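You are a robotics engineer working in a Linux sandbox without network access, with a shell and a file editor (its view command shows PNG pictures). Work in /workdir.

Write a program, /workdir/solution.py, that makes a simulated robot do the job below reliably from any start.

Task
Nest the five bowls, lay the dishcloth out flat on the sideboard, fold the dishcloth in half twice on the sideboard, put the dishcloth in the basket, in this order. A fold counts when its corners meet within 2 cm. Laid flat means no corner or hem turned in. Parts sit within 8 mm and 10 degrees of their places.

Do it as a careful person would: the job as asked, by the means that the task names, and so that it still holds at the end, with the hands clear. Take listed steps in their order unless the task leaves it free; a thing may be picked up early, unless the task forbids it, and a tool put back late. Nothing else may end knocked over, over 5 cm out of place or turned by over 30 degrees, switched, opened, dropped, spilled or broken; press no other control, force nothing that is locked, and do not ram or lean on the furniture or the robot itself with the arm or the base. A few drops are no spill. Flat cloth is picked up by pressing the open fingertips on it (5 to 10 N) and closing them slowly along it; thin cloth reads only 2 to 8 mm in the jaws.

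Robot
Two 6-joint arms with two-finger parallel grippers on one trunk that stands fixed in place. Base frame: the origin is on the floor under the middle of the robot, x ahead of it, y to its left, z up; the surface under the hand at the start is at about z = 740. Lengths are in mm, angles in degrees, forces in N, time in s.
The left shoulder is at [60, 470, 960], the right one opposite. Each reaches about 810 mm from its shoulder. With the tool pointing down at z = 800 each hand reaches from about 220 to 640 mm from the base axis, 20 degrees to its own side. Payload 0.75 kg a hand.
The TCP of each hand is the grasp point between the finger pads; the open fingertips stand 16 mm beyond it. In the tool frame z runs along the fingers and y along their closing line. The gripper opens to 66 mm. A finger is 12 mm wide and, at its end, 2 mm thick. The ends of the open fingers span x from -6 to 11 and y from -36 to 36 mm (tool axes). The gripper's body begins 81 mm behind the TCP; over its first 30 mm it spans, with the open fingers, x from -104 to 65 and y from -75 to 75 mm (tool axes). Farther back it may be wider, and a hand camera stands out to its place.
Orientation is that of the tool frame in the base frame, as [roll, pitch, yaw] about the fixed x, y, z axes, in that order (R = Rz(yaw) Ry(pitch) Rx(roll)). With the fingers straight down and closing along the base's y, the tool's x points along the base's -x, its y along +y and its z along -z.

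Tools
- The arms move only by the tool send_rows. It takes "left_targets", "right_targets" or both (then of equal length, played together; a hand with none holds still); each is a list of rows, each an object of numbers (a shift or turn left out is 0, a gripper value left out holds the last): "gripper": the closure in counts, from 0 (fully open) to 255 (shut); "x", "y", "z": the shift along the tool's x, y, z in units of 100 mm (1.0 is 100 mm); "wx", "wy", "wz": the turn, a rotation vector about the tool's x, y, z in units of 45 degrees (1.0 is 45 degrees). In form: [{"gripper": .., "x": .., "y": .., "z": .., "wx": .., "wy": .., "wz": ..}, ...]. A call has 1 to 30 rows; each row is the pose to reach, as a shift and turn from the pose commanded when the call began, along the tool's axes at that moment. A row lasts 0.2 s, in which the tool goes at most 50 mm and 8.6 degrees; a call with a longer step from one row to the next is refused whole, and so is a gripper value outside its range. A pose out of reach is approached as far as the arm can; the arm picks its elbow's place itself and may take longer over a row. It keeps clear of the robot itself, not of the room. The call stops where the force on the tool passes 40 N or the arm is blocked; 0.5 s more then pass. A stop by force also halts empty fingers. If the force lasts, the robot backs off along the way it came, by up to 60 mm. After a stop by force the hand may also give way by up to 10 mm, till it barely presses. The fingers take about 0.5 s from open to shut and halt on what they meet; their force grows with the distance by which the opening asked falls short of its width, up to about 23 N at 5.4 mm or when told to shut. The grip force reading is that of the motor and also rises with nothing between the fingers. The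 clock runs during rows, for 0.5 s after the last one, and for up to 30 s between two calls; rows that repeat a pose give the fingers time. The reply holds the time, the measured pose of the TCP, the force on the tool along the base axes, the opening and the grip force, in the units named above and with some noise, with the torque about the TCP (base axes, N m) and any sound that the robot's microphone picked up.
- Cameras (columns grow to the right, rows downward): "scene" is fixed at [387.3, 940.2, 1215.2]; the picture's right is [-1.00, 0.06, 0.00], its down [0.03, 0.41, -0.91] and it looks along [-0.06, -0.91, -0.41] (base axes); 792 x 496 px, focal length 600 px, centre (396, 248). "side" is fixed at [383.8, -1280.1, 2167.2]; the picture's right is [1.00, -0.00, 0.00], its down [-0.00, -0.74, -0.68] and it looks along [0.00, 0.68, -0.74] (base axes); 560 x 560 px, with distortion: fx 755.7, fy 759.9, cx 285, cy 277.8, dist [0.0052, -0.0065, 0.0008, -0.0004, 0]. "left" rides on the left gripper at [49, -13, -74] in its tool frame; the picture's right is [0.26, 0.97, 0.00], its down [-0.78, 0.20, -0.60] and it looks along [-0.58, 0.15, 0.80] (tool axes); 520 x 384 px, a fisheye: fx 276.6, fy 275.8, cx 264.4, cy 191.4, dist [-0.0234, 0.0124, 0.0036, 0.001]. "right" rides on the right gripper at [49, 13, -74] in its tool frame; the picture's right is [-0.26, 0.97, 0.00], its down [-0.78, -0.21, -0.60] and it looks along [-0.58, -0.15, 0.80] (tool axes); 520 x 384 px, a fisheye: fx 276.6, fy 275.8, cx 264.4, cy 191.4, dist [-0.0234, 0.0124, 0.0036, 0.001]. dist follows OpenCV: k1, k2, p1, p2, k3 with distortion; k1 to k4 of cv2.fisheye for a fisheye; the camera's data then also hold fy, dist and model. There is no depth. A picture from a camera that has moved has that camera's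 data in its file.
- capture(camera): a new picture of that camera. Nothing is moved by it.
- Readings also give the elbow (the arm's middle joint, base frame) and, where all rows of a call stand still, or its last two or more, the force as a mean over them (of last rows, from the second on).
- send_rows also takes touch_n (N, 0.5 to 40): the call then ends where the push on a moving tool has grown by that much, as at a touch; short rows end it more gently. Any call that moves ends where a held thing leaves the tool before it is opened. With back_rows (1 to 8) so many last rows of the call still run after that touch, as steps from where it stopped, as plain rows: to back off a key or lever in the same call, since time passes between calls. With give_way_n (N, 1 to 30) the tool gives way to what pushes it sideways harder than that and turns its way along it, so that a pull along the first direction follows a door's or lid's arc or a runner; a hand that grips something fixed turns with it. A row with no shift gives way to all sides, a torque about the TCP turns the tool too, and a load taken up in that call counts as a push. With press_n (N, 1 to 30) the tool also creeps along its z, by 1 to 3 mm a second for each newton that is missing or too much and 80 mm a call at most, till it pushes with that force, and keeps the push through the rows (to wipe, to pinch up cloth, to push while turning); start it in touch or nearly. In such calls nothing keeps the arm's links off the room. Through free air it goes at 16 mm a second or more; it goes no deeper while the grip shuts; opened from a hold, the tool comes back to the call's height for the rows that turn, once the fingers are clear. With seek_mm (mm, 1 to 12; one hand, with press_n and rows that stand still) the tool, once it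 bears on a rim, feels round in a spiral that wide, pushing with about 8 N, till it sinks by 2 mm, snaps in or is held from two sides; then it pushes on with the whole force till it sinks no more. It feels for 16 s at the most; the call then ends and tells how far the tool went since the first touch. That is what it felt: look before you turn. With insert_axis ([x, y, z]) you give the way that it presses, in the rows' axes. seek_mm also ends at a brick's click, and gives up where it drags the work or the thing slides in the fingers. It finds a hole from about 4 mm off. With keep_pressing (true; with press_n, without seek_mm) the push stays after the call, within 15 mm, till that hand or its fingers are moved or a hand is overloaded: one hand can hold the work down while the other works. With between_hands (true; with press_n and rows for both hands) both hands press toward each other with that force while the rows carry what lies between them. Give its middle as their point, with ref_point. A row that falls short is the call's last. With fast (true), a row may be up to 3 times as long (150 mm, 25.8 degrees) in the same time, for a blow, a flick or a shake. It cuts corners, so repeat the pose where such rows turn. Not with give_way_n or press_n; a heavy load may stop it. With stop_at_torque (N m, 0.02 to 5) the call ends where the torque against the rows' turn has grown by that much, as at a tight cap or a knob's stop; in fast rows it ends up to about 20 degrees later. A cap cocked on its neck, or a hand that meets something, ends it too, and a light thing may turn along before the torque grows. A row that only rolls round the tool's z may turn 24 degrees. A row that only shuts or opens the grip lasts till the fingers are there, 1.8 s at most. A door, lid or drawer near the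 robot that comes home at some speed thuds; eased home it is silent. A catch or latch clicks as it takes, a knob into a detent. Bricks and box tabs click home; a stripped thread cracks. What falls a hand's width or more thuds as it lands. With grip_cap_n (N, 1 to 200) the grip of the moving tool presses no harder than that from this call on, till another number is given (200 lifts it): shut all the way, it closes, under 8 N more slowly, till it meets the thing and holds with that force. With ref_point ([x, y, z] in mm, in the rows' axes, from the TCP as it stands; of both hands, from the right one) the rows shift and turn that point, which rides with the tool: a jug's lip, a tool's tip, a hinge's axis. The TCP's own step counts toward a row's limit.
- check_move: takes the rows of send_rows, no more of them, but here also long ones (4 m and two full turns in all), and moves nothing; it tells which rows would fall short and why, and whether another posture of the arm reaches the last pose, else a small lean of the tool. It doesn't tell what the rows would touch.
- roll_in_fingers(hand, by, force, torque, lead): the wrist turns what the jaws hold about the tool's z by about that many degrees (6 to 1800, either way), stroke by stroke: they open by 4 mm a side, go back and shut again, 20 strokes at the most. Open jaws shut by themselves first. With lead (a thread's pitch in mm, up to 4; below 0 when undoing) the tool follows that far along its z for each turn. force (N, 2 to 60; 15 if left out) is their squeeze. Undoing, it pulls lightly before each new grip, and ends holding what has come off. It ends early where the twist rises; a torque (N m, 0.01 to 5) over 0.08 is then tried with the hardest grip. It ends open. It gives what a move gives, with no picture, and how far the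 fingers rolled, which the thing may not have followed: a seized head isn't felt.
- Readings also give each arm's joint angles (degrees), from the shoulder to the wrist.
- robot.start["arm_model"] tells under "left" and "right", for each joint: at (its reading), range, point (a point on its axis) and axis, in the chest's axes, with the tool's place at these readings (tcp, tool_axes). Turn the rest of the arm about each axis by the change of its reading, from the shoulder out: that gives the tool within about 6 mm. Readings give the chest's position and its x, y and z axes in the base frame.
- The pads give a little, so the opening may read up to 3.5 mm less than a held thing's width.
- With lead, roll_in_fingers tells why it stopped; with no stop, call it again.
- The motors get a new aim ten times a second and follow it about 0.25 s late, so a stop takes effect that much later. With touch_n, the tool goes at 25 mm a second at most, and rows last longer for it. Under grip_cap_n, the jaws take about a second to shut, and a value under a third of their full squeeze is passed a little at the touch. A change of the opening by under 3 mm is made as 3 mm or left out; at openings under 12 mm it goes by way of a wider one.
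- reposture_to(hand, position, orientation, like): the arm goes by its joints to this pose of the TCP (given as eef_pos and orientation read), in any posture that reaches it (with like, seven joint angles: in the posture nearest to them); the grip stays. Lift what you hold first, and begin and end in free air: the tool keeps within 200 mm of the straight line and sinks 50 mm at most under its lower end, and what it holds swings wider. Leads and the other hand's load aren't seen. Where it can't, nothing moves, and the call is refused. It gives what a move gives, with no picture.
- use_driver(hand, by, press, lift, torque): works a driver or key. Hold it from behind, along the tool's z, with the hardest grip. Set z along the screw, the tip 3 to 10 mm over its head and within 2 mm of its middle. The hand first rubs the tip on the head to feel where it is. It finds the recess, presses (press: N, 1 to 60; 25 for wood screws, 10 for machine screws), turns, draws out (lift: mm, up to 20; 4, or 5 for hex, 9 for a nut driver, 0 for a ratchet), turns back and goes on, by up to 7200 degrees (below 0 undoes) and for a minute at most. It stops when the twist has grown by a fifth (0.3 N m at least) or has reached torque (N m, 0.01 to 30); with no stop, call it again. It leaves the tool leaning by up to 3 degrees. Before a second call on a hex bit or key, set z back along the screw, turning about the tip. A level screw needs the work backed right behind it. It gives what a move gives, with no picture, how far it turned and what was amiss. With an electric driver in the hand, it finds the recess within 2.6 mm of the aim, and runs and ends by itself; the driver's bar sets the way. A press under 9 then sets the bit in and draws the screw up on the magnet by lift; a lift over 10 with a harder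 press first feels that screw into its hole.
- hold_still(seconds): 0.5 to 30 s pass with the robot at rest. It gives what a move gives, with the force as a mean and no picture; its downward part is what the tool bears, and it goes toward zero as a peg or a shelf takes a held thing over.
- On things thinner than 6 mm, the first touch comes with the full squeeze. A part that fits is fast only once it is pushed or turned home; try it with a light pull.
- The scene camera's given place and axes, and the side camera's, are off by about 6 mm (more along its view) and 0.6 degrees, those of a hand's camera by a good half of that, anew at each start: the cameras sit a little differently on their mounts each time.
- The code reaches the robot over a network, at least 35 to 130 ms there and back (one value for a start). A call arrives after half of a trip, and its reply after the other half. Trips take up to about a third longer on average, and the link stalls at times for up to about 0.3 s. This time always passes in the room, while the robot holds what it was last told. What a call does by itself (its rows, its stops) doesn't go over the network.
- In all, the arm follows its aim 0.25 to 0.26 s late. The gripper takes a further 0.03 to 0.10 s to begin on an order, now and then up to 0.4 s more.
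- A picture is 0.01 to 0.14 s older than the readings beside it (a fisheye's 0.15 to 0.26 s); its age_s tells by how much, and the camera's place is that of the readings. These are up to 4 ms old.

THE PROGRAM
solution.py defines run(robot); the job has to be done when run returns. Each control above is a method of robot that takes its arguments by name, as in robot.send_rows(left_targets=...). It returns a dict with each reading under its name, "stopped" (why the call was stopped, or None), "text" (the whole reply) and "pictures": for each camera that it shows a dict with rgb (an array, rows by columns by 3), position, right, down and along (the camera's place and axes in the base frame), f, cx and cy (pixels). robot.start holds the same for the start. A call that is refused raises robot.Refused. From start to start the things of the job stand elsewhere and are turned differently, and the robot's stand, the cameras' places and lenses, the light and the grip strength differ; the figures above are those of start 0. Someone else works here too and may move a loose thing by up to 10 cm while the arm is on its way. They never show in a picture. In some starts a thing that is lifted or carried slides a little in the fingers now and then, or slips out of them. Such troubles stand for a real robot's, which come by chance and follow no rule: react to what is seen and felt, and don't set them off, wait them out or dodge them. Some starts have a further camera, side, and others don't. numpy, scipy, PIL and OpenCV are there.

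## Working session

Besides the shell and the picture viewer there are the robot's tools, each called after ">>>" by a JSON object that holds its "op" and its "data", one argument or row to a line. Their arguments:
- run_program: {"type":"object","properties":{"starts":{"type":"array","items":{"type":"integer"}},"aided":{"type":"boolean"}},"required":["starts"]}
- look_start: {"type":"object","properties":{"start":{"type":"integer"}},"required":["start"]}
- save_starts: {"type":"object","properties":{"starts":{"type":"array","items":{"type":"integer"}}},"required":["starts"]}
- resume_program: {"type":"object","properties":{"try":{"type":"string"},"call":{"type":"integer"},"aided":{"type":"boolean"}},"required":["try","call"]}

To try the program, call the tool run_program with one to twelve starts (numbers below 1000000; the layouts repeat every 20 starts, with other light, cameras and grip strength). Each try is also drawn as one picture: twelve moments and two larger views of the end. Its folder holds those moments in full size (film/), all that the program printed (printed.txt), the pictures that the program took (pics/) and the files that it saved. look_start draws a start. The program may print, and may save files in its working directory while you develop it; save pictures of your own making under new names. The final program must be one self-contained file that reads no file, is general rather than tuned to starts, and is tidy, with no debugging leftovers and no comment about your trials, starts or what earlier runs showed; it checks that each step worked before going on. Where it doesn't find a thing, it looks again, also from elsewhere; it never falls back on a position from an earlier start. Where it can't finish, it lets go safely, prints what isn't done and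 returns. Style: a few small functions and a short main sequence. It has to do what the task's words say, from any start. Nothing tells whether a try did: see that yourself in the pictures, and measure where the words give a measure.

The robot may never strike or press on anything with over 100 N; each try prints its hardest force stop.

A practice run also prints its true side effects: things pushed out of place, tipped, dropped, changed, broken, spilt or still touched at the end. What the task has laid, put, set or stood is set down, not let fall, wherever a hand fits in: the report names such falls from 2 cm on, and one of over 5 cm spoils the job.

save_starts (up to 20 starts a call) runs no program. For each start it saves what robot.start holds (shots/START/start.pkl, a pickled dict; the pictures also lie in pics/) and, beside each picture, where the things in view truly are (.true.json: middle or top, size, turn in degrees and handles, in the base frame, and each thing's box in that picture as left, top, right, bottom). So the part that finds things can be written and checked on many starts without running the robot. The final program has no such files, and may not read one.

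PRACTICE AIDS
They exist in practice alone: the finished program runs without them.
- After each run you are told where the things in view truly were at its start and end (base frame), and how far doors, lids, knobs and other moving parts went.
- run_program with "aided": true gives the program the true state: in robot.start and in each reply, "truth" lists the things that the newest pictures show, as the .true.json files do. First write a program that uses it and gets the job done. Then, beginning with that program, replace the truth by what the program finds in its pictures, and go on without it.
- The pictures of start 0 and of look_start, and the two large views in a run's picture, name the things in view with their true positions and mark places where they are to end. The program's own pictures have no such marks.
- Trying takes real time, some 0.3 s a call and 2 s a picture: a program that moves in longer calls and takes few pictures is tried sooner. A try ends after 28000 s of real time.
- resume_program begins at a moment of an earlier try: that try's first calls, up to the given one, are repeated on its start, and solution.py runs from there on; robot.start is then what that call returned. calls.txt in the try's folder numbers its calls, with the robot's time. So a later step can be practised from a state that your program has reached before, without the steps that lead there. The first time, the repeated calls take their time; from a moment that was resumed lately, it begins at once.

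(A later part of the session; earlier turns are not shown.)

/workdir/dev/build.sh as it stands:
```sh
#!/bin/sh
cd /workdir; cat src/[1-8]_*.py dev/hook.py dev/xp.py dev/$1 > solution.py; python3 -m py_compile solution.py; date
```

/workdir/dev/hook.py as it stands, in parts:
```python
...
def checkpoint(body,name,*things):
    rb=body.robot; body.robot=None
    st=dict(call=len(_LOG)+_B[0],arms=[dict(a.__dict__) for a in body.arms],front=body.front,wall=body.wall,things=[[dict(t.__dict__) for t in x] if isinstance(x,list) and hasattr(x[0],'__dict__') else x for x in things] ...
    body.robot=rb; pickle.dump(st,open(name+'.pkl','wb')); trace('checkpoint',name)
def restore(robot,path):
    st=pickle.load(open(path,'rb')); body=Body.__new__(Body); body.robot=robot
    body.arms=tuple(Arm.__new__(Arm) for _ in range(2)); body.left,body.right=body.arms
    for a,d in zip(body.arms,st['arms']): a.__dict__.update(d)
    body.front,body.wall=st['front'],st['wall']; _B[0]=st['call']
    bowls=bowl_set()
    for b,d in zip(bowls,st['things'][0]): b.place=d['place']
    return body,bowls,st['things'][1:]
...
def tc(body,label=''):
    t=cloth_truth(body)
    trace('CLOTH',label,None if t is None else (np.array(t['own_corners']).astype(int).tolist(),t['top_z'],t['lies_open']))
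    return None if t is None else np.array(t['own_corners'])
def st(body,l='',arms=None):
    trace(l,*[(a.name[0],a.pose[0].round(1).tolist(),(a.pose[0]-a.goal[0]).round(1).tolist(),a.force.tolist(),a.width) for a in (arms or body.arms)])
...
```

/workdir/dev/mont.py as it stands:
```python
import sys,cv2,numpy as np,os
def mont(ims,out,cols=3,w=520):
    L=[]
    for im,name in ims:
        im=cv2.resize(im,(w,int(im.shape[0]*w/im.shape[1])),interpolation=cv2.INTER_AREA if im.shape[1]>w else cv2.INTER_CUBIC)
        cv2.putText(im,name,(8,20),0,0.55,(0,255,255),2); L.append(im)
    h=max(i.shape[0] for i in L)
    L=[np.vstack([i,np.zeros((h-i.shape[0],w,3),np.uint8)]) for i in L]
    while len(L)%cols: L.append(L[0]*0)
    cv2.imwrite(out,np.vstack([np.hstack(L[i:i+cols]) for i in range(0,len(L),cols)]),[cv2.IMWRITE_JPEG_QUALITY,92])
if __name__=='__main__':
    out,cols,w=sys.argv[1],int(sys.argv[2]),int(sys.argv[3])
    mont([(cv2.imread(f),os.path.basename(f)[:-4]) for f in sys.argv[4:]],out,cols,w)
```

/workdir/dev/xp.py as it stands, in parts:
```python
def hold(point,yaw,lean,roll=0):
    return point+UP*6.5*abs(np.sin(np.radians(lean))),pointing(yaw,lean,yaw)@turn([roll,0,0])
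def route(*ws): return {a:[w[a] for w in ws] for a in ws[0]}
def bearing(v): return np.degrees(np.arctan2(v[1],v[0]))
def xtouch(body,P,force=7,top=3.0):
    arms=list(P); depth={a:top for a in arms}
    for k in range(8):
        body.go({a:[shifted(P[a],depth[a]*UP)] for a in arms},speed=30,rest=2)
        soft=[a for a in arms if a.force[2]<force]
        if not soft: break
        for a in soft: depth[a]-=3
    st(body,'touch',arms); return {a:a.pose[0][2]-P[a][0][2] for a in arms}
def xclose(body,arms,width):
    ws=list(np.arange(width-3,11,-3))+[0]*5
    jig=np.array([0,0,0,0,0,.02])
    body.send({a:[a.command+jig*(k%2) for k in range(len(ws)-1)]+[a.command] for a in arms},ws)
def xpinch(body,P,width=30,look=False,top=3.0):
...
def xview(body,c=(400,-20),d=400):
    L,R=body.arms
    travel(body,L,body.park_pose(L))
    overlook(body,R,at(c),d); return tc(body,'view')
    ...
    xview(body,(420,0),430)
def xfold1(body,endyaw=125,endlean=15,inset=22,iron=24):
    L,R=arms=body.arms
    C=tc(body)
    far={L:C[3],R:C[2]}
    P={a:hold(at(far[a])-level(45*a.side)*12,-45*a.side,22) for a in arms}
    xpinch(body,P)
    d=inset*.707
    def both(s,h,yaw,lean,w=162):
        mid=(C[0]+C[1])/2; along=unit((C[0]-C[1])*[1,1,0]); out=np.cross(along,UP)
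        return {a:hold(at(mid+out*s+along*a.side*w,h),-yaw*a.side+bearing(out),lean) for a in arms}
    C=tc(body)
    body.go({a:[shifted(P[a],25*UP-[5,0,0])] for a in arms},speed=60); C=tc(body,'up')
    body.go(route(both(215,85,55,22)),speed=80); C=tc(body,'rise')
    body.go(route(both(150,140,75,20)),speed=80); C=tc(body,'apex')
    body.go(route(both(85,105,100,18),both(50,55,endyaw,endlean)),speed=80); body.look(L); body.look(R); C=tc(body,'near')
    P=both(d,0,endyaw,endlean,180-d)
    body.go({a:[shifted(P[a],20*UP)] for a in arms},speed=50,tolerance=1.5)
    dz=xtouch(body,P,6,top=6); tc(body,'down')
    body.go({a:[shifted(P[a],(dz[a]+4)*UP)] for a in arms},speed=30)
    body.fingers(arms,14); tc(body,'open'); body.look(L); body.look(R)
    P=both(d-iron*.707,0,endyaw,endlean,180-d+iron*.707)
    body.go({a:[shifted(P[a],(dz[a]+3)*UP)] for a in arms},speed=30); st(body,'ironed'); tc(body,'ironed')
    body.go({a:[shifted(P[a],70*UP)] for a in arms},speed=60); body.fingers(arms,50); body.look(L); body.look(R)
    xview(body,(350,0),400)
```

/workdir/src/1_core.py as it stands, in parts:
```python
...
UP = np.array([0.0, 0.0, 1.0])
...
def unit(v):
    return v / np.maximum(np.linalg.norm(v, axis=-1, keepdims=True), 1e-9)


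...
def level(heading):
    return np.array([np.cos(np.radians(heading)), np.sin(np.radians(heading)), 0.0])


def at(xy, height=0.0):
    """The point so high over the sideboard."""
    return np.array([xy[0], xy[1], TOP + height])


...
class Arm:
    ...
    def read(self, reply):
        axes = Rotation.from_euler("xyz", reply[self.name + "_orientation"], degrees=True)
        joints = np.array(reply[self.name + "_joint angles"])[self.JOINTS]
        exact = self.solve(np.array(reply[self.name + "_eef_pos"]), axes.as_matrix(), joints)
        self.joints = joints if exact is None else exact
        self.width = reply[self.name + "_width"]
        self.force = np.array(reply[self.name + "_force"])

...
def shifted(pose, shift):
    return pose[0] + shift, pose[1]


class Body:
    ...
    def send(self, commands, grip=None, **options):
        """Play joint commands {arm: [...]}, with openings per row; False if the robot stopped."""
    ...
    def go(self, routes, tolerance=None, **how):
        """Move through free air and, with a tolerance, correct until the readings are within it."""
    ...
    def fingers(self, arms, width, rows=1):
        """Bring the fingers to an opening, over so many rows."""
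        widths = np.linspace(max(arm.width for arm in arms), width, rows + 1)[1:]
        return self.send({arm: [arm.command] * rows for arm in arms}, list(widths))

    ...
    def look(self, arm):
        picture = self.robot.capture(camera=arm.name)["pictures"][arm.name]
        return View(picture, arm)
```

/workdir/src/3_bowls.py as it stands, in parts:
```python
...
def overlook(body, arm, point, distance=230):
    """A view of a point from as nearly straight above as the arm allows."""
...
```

View /workdir/v/a.png

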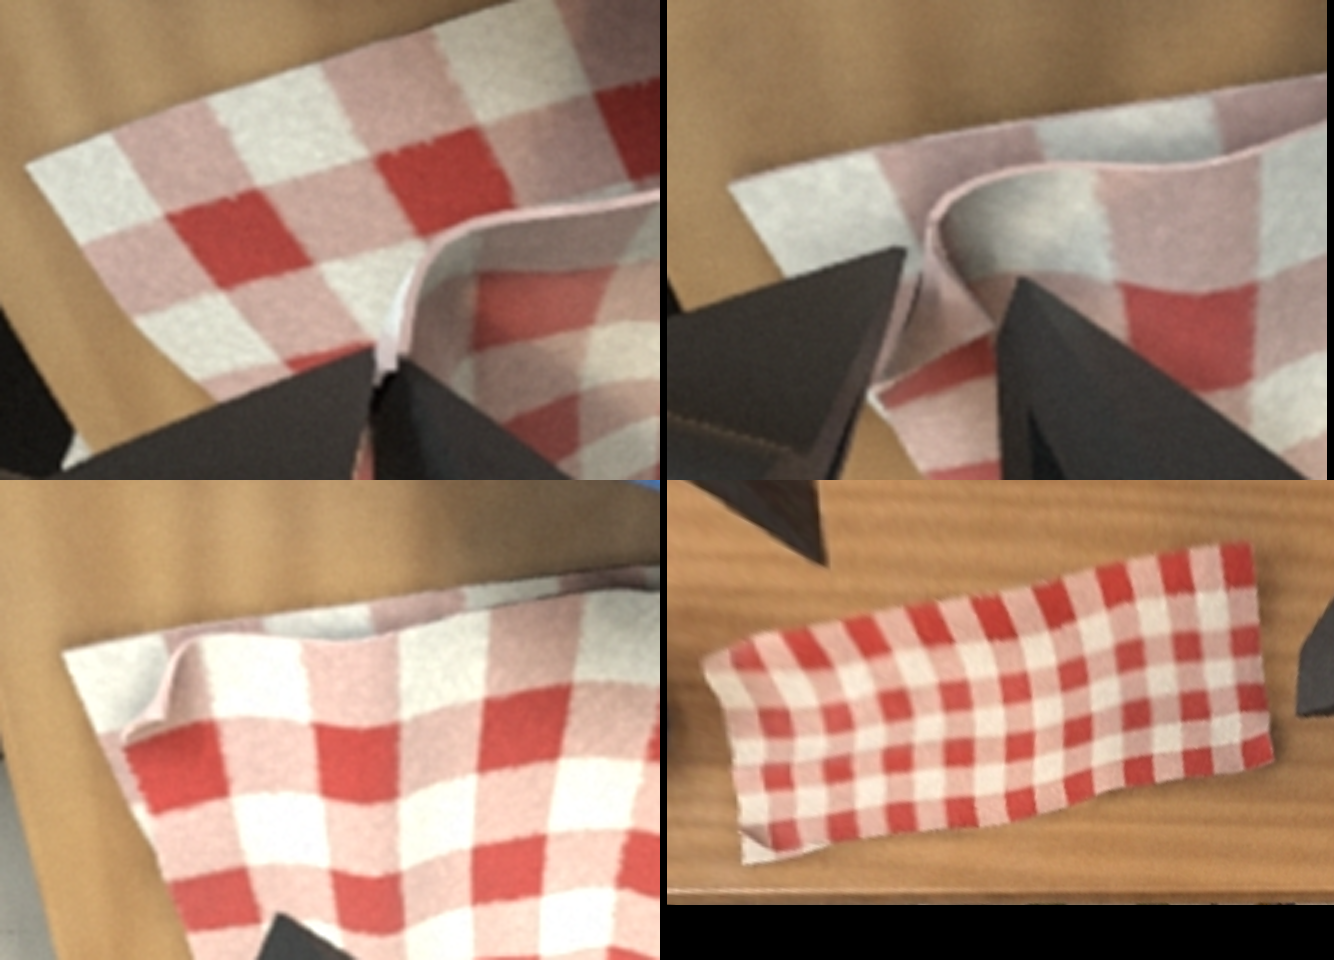

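```bash
cd /workdir && python3 - <<'E'
s=open('dev/xp.py').read()
s=s[:s.index('def xfold1')]
s=s.replace('''    ws=list(np.arange(width-3,11,-3))+[0]*5
    jig=np.array([0,0,0,0,0,.02])
    body.send({a:[a.command+jig*(k%2) for k in range(len(ws)-1)]+[a.command] for a in arms},ws)''','''    body.send({a:[a.command]*3 for a in arms},[width*.7,width*.45,0])''')
s+='''
def xfold1(body,endyaw=115,endlean=15,inset=22,iron=19):
    L,R=arms=body.arms
    C=tc(body)
    far={L:C[3],R:C[2]}
    P={a:hold(at(far[a])-level(45*a.side)*12,-45*a.side,22) for a in arms}
    xpinch(body,P)
    d=inset*.707
    def both(s,h,yaw,lean,w=162):
        mid=(C[0]+C[1])/2; along=unit((C[0]-C[1])*[1,1,0]); out=np.cross(along,UP)
        return {a:hold(at(mid+out*s+along*a.side*w,h),-yaw*a.side+bearing(out),lean) for a in arms}
    body.go({a:[shifted(P[a],25*UP-[5,0,0])] for a in arms},speed=60); tc(body,'up')
    body.go(route(both(215,85,55,22)),speed=80); tc(body,'rise')
    body.go(route(both(150,140,75,20)),speed=80); tc(body,'apex')
    body.go(route(both(85,105,100,18),both(50,55,endyaw,endlean)),speed=80); C=tc(body,'near')
    for k in range(2):
        P=both(d,0,endyaw,endlean,180-d)
        body.go({a:[shifted(P[a],20*UP)] for a in arms},speed=50,tolerance=1.5); body.look(L); body.look(R); C=tc(body,'over')
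    P=both(d,0,endyaw,endlean,180-d)
    dz=xtouch(body,P,6,top=6); tc(body,'down')
    body.go({a:[shifted(P[a],(dz[a]+4)*UP)] for a in arms},speed=30)
    body.fingers(arms,12); tc(body,'open')
    P=both(d-iron*.707,0,endyaw,endlean,180-d+iron*.707)
    body.go({a:[shifted(P[a],(dz[a]+2)*UP)] for a in arms},speed=30); st(body,'ironed'); tc(body,'ironed')
    xtouch(body,P,7,top=0); tc(body,'pressed'); body.look(L); body.look(R)
    body.go({a:[shifted(P[a],70*UP)] for a in arms},speed=60); body.fingers(arms,50); body.look(L); body.look(R)
    xview(body,(350,0),400)
def xfold2(body,inset=18,iron=20):
    L,R=body.arms
    C=tc(body)
    def ends():
        l,r=(C[0]+C[3])/2,(C[1]+C[2])/2; return at(l),at(r)
    l,r=ends(); along=unit(l-r); out=np.cross(along,UP); yaw=bearing(out)
    start=r+out*66
    def one(s,h,lean=5,roll=0): return {R:hold(start+along*s+UP*h,yaw,lean,roll)}
    xpinch(body,one(13,0,10),34,look=True,top=6)
    body.go(route(one(15,30),one(25,120)),speed=70); tc(body,'rise'); body.robot.capture(camera='scene')
    body.go(route(one(45,195)),speed=70); C=tc(body,'apex'); body.robot.capture(camera='scene')
    l=at((C[0]+C[3])/2); e=(l-start)@along
    body.go(route(one(e-110,150),one(e-55,70)),speed=70); C=tc(body,'near'); body.robot.capture(camera='scene')
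    overlook(body,L,l+out*60+along*40,330)
    for k in range(2):
        l=at((C[0]+C[3])/2); start=l+out*66
        body.go(one(-inset,22),speed=50,tolerance=1.5); body.look(L); body.look(R); C=tc(body,'over')
    l=at((C[0]+C[3])/2); start=l+out*66
    dz=xtouch(body,one(-inset,0),6,top=9)[R]; tc(body,'down')
    body.go(one(-inset,dz+4),speed=30); body.fingers([R],14); tc(body,'open')
    body.go(one(iron-inset,dz+2),speed=30); tc(body,'ironed')
    xtouch(body,one(iron-inset,0),7,top=3)
    body.go(one(iron-inset,70),speed=60); body.look(L); tc(body,'up')
    xview(body,(350,-80),300)
'''
open('dev/xp.py','w').write(s)
E
cat > dev/m8.py <<'E'
def main(robot):
    body,bowls,_=restore(robot,'/workdir/runs/012_start18/flat.pkl')
    body.look(body.right)
    xfold1(body); checkpoint(body,'fold1',bowls)
    xfold2(body); checkpoint(body,'fold2',bowls)
E
sh dev/build.sh m8.py
```

```text
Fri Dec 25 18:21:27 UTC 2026
```

>>> {"op": "resume_program", "data": {
  "try": "012_start18",
  "call": 160,
  "aided": true
}}

```text
start 18: the program ran to its end; ended at 338 s after 55 calls; force stops 0; side effects: none; picture: runs/013_start18/film.png
truly, at the start (base frame, mm): blue prep bowl middle [361.0, 168.0, 765.0], turned -100.0 degrees; green prep bowl middle [542.0, 362.0, 763.0], turned -95.0 degrees; yellow prep bowl middle [396.0, 384.0, 761.0], turned -90.0 degrees; orange prep bowl middle [585.0, 124.0, 759.0], turned -90.0 degrees; red prep bowl middle [557.0, 233.0, 757.0], turned -62.0 degrees; dishcloth middle [417.0, -27.0, 753.0], its own corners [[337.0, 77.0, 741.0], [332.0, -116.0, 741.0], [520.0, -131.0, 751.0], [513.0, 61.0, 741.0]], 40% lying open; sideboard top [448.0, -30.0, 740.0], turned 90.0 degrees; cloth basket top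 [440.0, -355.0, 744.0], turned -90.0 degrees; basket middle [440.0, -355.0, 762.0], turned -90.0 degrees
truly, at the end (base frame, mm): blue prep bowl middle [361.0, 317.0, 765.0], turned -99.0 degrees; green prep bowl middle [361.0, 319.0, 767.0], turned -89.0 degrees; yellow prep bowl middle [359.0, 320.0, 769.0], turned -88.0 degrees; orange prep bowl middle [357.0, 318.0, 771.0], turned -164.0 degrees; red prep bowl middle [358.0, 317.0, 773.0], turned -56.0 degrees; dishcloth middle [364.0, 38.0, 743.0], its own corners [[256.0, 198.0, 743.0], [361.0, -144.0, 741.0], [339.0, -149.0, 741.0], [277.0, 181.0, 752.0]], 54% lying open; sideboard top [448.0, -30.0, 740.0], turned 90.0 degrees; cloth basket top [440.0, -355.0, 744.0], turned -90.0 degrees; basket middle [440.0, -355.0, 762.0], turned -90.0 degrees
dy.go(route(one(15,30),one(25,120)),speed=70); tc(body,'rise'); body.robot.capture(camera='scene')
    ~~~~~~~^^^^^^^^^^^^^^^^^^^^^^^^^^^^^^^^^^^^^^^^
  File "solution.py", line 240, in go
    raise Unfinished("an arm met something on its way")
<run_path>.Unfinished: an arm met something on its way
```

```bash
cd /workdir && cat runs/013_start18/trace.txt | cut -c1-200; python3 dev/mont.py v/a.png 4 400 $(ls runs/013_start18/pics/*.png | tail -16)
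```

```text
0 #161 CLOTH  ([[291, 198, 741], [289, -161, 741], [562, -166, 747], [566, 183, 741]], 749.0, 1.0)
271 #170 touch ('l', [562.1, 172.7, 745.1], [4.6, -1.8, 8.6], [-7.9, 3.7, 8.4], 30.1) ('r', [557.7, -152.3, 746.2], [4.2, 5.2, 12.7], [-7.7, -4.7, 9.5], 30.1)
279 #171 shut ('l', [564.7, 172.5, 745.1], [7.2, -2.1, 8.6], [-4.1, 2.6, 7.4], 1.8) ('r', [558.9, -149.6, 746.3], [5.3, 7.9, 12.9], [-0.8, 0.6, 11.6], 2.2)
279 #171 CLOTH shut ([[309, 196, 741], [315, -164, 741], [550, -161, 754], [566, 169, 741]], 757.0, 1.0)
280 #172 CLOTH up ([[308, 196, 741], [315, -164, 741], [538, -166, 771], [554, 171, 759]], 773.0, 0.94)
282 #173 CLOTH rise ([[295, 197, 741], [321, -160, 741], [495, -155, 832], [509, 178, 821]], 834.0, 0.78)
284 #174 CLOTH apex ([[289, 203, 741], [329, -153, 741], [434, -156, 891], [443, 177, 879]], 893.0, 0.55)
287 #175 CLOTH near ([[290, 203, 741], [329, -153, 741], [345, -154, 809], [345, 176, 794]], 809.0, 0.47)
290 #180 CLOTH over ([[276, 206, 741], [342, -149, 741], [346, -147, 772], [308, 188, 756]], 773.0, 0.5)
292 #183 CLOTH over ([[264, 207, 741], [354, -142, 741], [358, -141, 773], [296, 191, 759]], 773.0, 0.5)
296 #186 touch ('l', [283.8, 195.8, 745.0], [0.8, 0.2, 3.3], [0.2, 1.8, 10.7], 1.6) ('r', [365.7, -121.4, 747.3], [0.6, 1.5, 2.6], [-4.5, -4.7, 6.9], 1.4)
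296 #186 CLOTH down ([[255, 208, 742], [362, -128, 740], [371, -131, 757], [286, 194, 742]], 759.0, 0.51)
299 #188 CLOTH open ([[253, 208, 742], [364, -129, 741], [372, -129, 762], [286, 190, 750]], 762.0, 0.52)
300 #189 ironed ('l', [267.7, 205.6, 749.3], [1.1, 0.3, 2.3], [5.1, -3.3, -3.1], 11.6) ('r', [352.4, -140.1, 746.6], [-3.0, -0.9, -2.7], [5.1, 5.2, -3.6], 11.6)
300 #189 CLOTH ironed ([[255, 203, 742], [356, -139, 741], [352, -149, 755], [278, 186, 752]], 757.0, 0.53)
303 #191 touch ('l', [267.3, 204.7, 743.2], [0.6, -0.6, 4.6], [-0.9, 4.1, 13.8], 11.4) ('r', [354.7, -139.1, 745.3], [-0.7, 0.1, 3.6], [-1.8, -1.8, 8.6], 11.3)
303 #191 CLOTH pressed ([[255, 203, 741], [358, -139, 740], [353, -147, 751], [277, 184, 746]], 757.0, 0.53)
316 #200 CLOTH view ([[255, 202, 743], [357, -141, 741], [341, -148, 744], [276, 185, 752]], 758.0, 0.54)
316 #200 checkpoint fold1
316 #200 CLOTH  ([[255, 202, 743], [357, -141, 741], [341, -148, 744], [276, 185, 752]], 758.0, 0.54)
331 #211 touch ('r', [410.6, -116.5, 744.9], [0.7, -0.5, 6.8], [-4.1, -5.0, 8.5], 33.4)
335 #213 shut ('r', [412.3, -115.5, 745.4], [2.3, 0.6, 7.3], [-2.9, -2.6, 7.8], 0.0)
335 #214 CLOTH shut ([[256, 198, 743], [364, -144, 741], [341, -149, 741], [277, 181, 752]], 759.0, 0.54)
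337 #215 !! send_rows stopped in row 4 (right hand): the held thing left the tool; the commanded pose is now the measured one
337 #215 Traceback (most recent call last):
  File "solution.py", line 805, in run
    try: main(Tap(robot))
         ~~~~^^^^^^^^^^^^
  File "solution.py", line 928, in main
    xfold2(body); checkpoint(body,'fold2',bowls)
    ~~~~~~^^^^^^
  File "solution.py", line 909, in xfold2
    body.go(route(one(15,30),one(25,120)),speed=70); tc(body,'rise'); body.robot.capture(camera='scene')
    ~~~~~~~^^^^^^^^^^^^^^^^^^^^^^^^^^^^^^^^^^^^^^^^
  File "solution.py", line 240, in go
    raise Unfinished("an arm met something on its way")
<run_path>.Unfinished: an arm met something on its way
```

View /workdir/v/a.png

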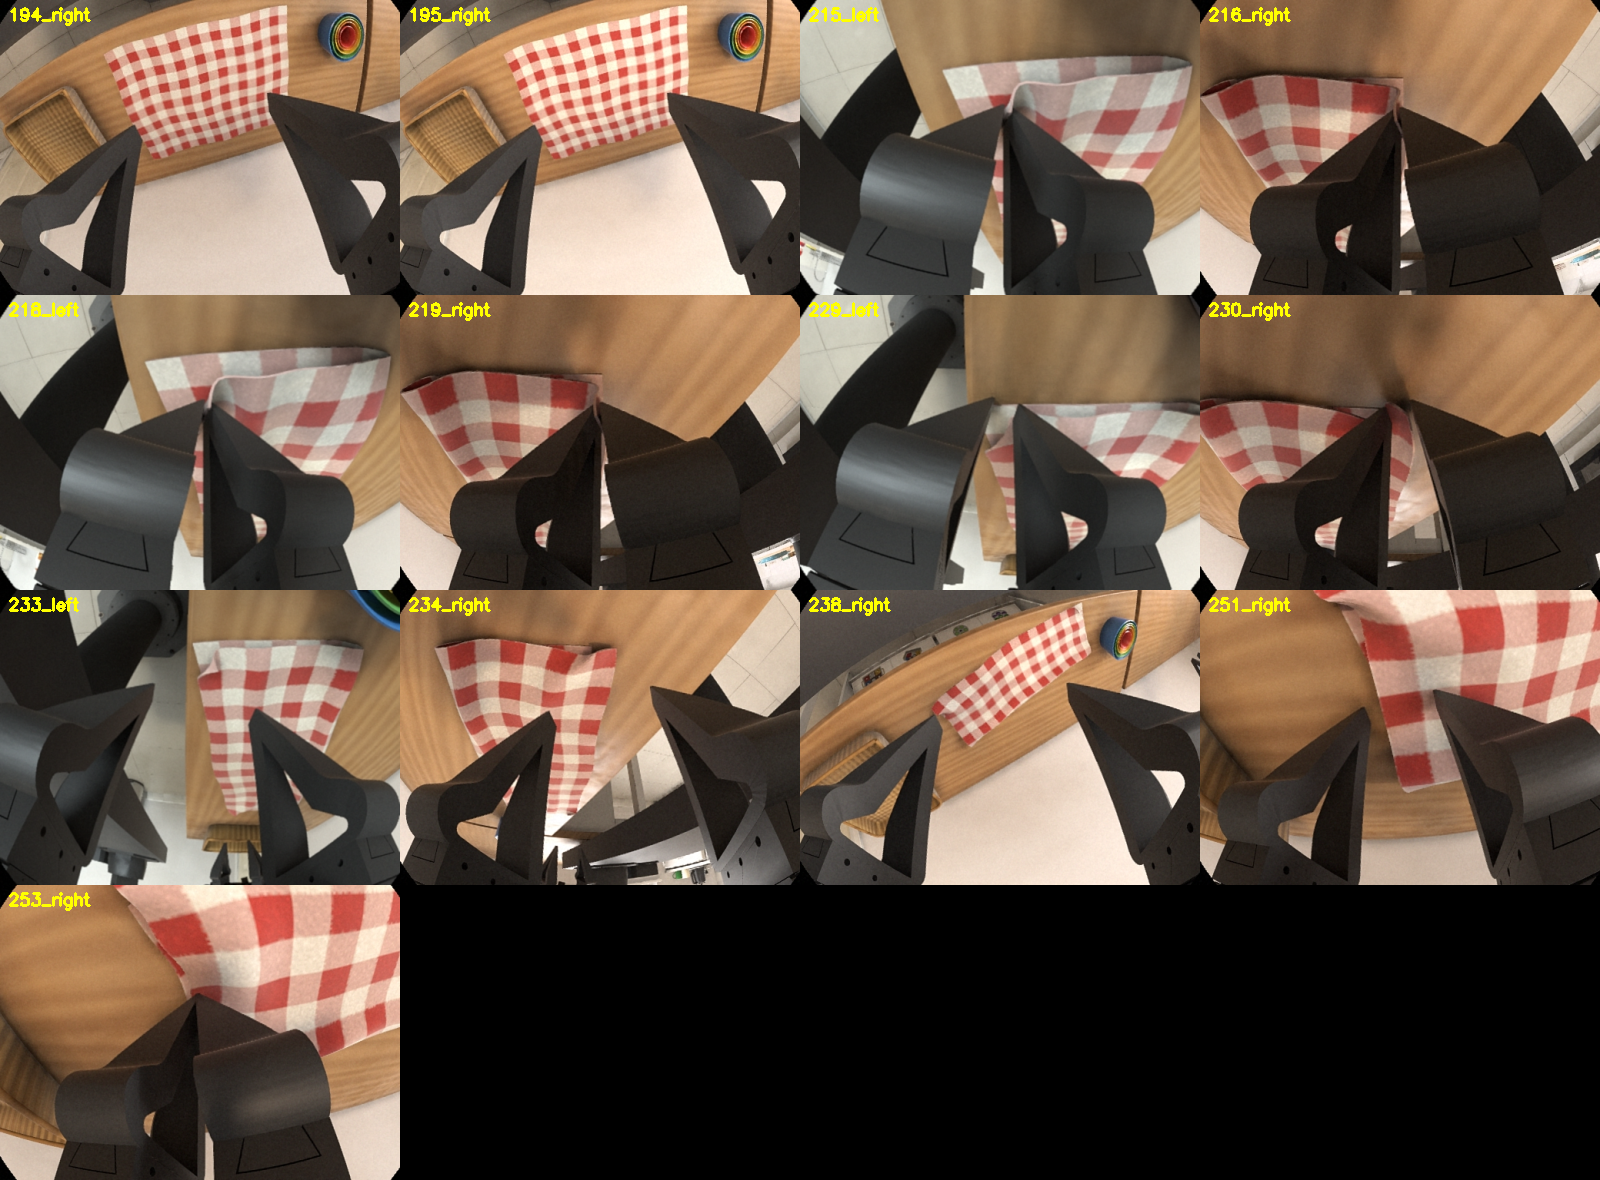

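```bash
cd /workdir
python3 - <<'E'
s=open('dev/xp.py').read()
s=s[:s.index('def xfold1')]
s+='''
def xfold1(body,inset=16,width=28):
    L,R=arms=body.arms
    C=tc(body)
    mid={L:at((C[0]+C[3])/2),R:at((C[1]+C[2])/2)}
    along=unit(mid[L]-mid[R]); yaw=bearing(along)-90
    P={a:hold(mid[a]-along*a.side*inset,yaw-90*a.side,10) for a in arms}
    xpinch(body,P,width,look=True)
    w=np.linalg.norm(P[L][0]-P[R][0])/2-1
    def both(x,h): return {a:hold(at((x,5+a.side*w),h),-90*a.side,10) for a in arms}
    body.go({a:[shifted(P[a],80*UP)] for a in arms},speed=60); tc(body,'up'); body.robot.capture(camera='scene')
    body.go({a:[shifted(P[a],165*UP)] for a in arms},speed=60); 
    body.go(route(both(510,165)),speed=80,rest=4); tc(body,'hang'); body.robot.capture(camera='scene'); body.look(L); body.look(R)
    body.go(route(both(500,142),both(460,122)),speed=70); tc(body,'touch'); body.robot.capture(camera='scene'); body.look(L); body.look(R)
    body.go(route(both(345,25),both(312,10)),speed=70); tc(body,'laid'); body.look(L); body.look(R)
    body.fingers(arms,22); tc(body,'open')
    body.go(route(both(312,70)),speed=60);  body.fingers(arms,50); body.look(L); body.look(R); tc(body,'up')
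    xview(body,(370,0),400)
def xfold2(body,width=32):
    L,R=body.arms
    C=tc(body)
    l,r=at((C[0]+C[3])/2),at((C[1]+C[2])/2); along=unit(l-r); out=np.cross(along,UP); yaw=bearing(out)
    P={R:hold((l+r)/2-out*66,yaw,10)}
    xpinch(body,P,width,look=True,top=6)
    x=375
    def one(y,h): return {R:hold(at((x,y),h),0,12)}
    overlook(body,L,at((400,150)),330)
    body.go({R:[shifted(P[R],100*UP)]},speed=60); tc(body,'up'); body.look(L)
    body.go(route(one(25,205)),speed=60,rest=4); tc(body,'hang'); body.look(L); body.look(R)
    body.go(route(one(20,182),one(-15,162)),speed=70); tc(body,'touch'); body.look(L)
    body.go(route(one(-160,28),one(-190,12)),speed=70); tc(body,'laid'); body.look(R)
    body.fingers([R],26); tc(body,'open')
    body.go(route(one(-190,70)),speed=60);  body.fingers([R],50); body.look(R); tc(body,'up')
    xview(body,(370,-100),300)
'''
open('dev/xp.py','w').write(s)
E
sh dev/build.sh m8.py
```

```text
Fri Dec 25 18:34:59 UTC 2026
```

>>> {"op": "resume_program", "data": {
  "try": "012_start18",
  "call": 160,
  "aided": true
}}

```text
start 18: the program ran to its end; ended at 283 s after 18 calls; force stops 0; side effects: none; picture: runs/014_start18/film.png
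truly, at the start (base frame, mm): blue prep bowl middle [361.0, 168.0, 765.0], turned -100.0 degrees; green prep bowl middle [542.0, 362.0, 763.0], turned -95.0 degrees; yellow prep bowl middle [396.0, 384.0, 761.0], turned -90.0 degrees; orange prep bowl middle [585.0, 124.0, 759.0], turned -90.0 degrees; red prep bowl middle [557.0, 233.0, 757.0], turned -62.0 degrees; dishcloth middle [417.0, -27.0, 753.0], its own corners [[337.0, 77.0, 741.0], [332.0, -116.0, 741.0], [520.0, -131.0, 751.0], [513.0, 61.0, 741.0]], 40% lying open; sideboard top [448.0, -30.0, 740.0], turned 90.0 degrees; cloth basket top [440.0, -355.0, 744.0], turned -90.0 degrees; basket middle [440.0, -355.0, 762.0], turned -90.0 degrees
truly, at the end (base frame, mm): blue prep bowl middle [361.0, 317.0, 765.0], turned -99.0 degrees; green prep bowl middle [361.0, 319.0, 767.0], turned -89.0 degrees; yellow prep bowl middle [359.0, 320.0, 769.0], turned -88.0 degrees; orange prep bowl middle [357.0, 318.0, 771.0], turned -164.0 degrees; red prep bowl middle [358.0, 317.0, 773.0], turned -56.0 degrees; dishcloth middle [435.0, 10.0, 741.0], its own corners [[296.0, 197.0, 742.0], [300.0, -164.0, 741.0], [565.0, -168.0, 747.0], [564.0, 184.0, 741.0]], 100% lying open; sideboard top [448.0, -30.0, 740.0], turned 90.0 degrees; cloth basket top [440.0, -355.0, 744.0], turned -90.0 degrees; basket middle [440.0, -355.0, 762.0], turned -90.0 degrees
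P[a],80*UP)] for a in arms},speed=60); tc(body,'up'); body.robot.capture(camera='scene')
    ~~~~~~~^^^^^^^^^^^^^^^^^^^^^^^^^^^^^^^^^^^^^^^^^^^^^^^^^^
  File "solution.py", line 240, in go
    raise Unfinished("an arm met something on its way")
<run_path>.Unfinished: an arm met something on its way
```

```bash
cd /workdir && cat runs/014_start18/trace.txt | cut -c1-200; python3 dev/mont.py v/a.png 5 320 $(ls runs/014_start18/pics/*.png | tail -n +3)
```

```text
0 #161 CLOTH  ([[291, 198, 741], [289, -161, 741], [562, -166, 747], [566, 183, 741]], 749.0, 1.0)
274 #172 touch ('l', [430.1, 174.5, 744.0], [1.8, -0.0, 5.9], [-4.5, 2.7, 8.8], 28.0) ('r', [427.5, -144.0, 744.8], [1.9, 3.5, 6.6], [-2.6, -3.8, 9.3], 28.1)
281 #175 shut ('l', [431.1, 173.7, 743.8], [2.7, -0.8, 5.7], [-4.1, 3.1, 9.3], 1.4) ('r', [428.6, -141.9, 744.5], [3.0, 5.6, 6.4], [-5.5, -3.6, 8.6], 0.0)
281 #177 CLOTH shut ([[297, 197, 742], [302, -164, 741], [565, -168, 747], [564, 184, 741]], 752.0, 1.0)
283 #178 !! send_rows stopped in row 4 (left hand): the held thing left the tool; the commanded pose is now the measured one
283 #178 Traceback (most recent call last):
  File "solution.py", line 805, in run
    try: main(Tap(robot))
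         ~~~~^^^^^^^^^^^^
  File "solution.py", line 911, in main
    xfold1(body); checkpoint(body,'fold1',bowls)
    ~~~~~~^^^^^^
  File "solution.py", line 884, in xfold1
    body.go({a:[shifted(P[a],80*UP)] for a in arms},speed=60); tc(body,'up'); body.robot.capture(camera='scene')
    ~~~~~~~^^^^^^^^^^^^^^^^^^^^^^^^^^^^^^^^^^^^^^^^^^^^^^^^^^
  File "solution.py", line 240, in go
    raise Unfinished("an arm met something on its way")
<run_path>.Unfinished: an arm met something on its way
```

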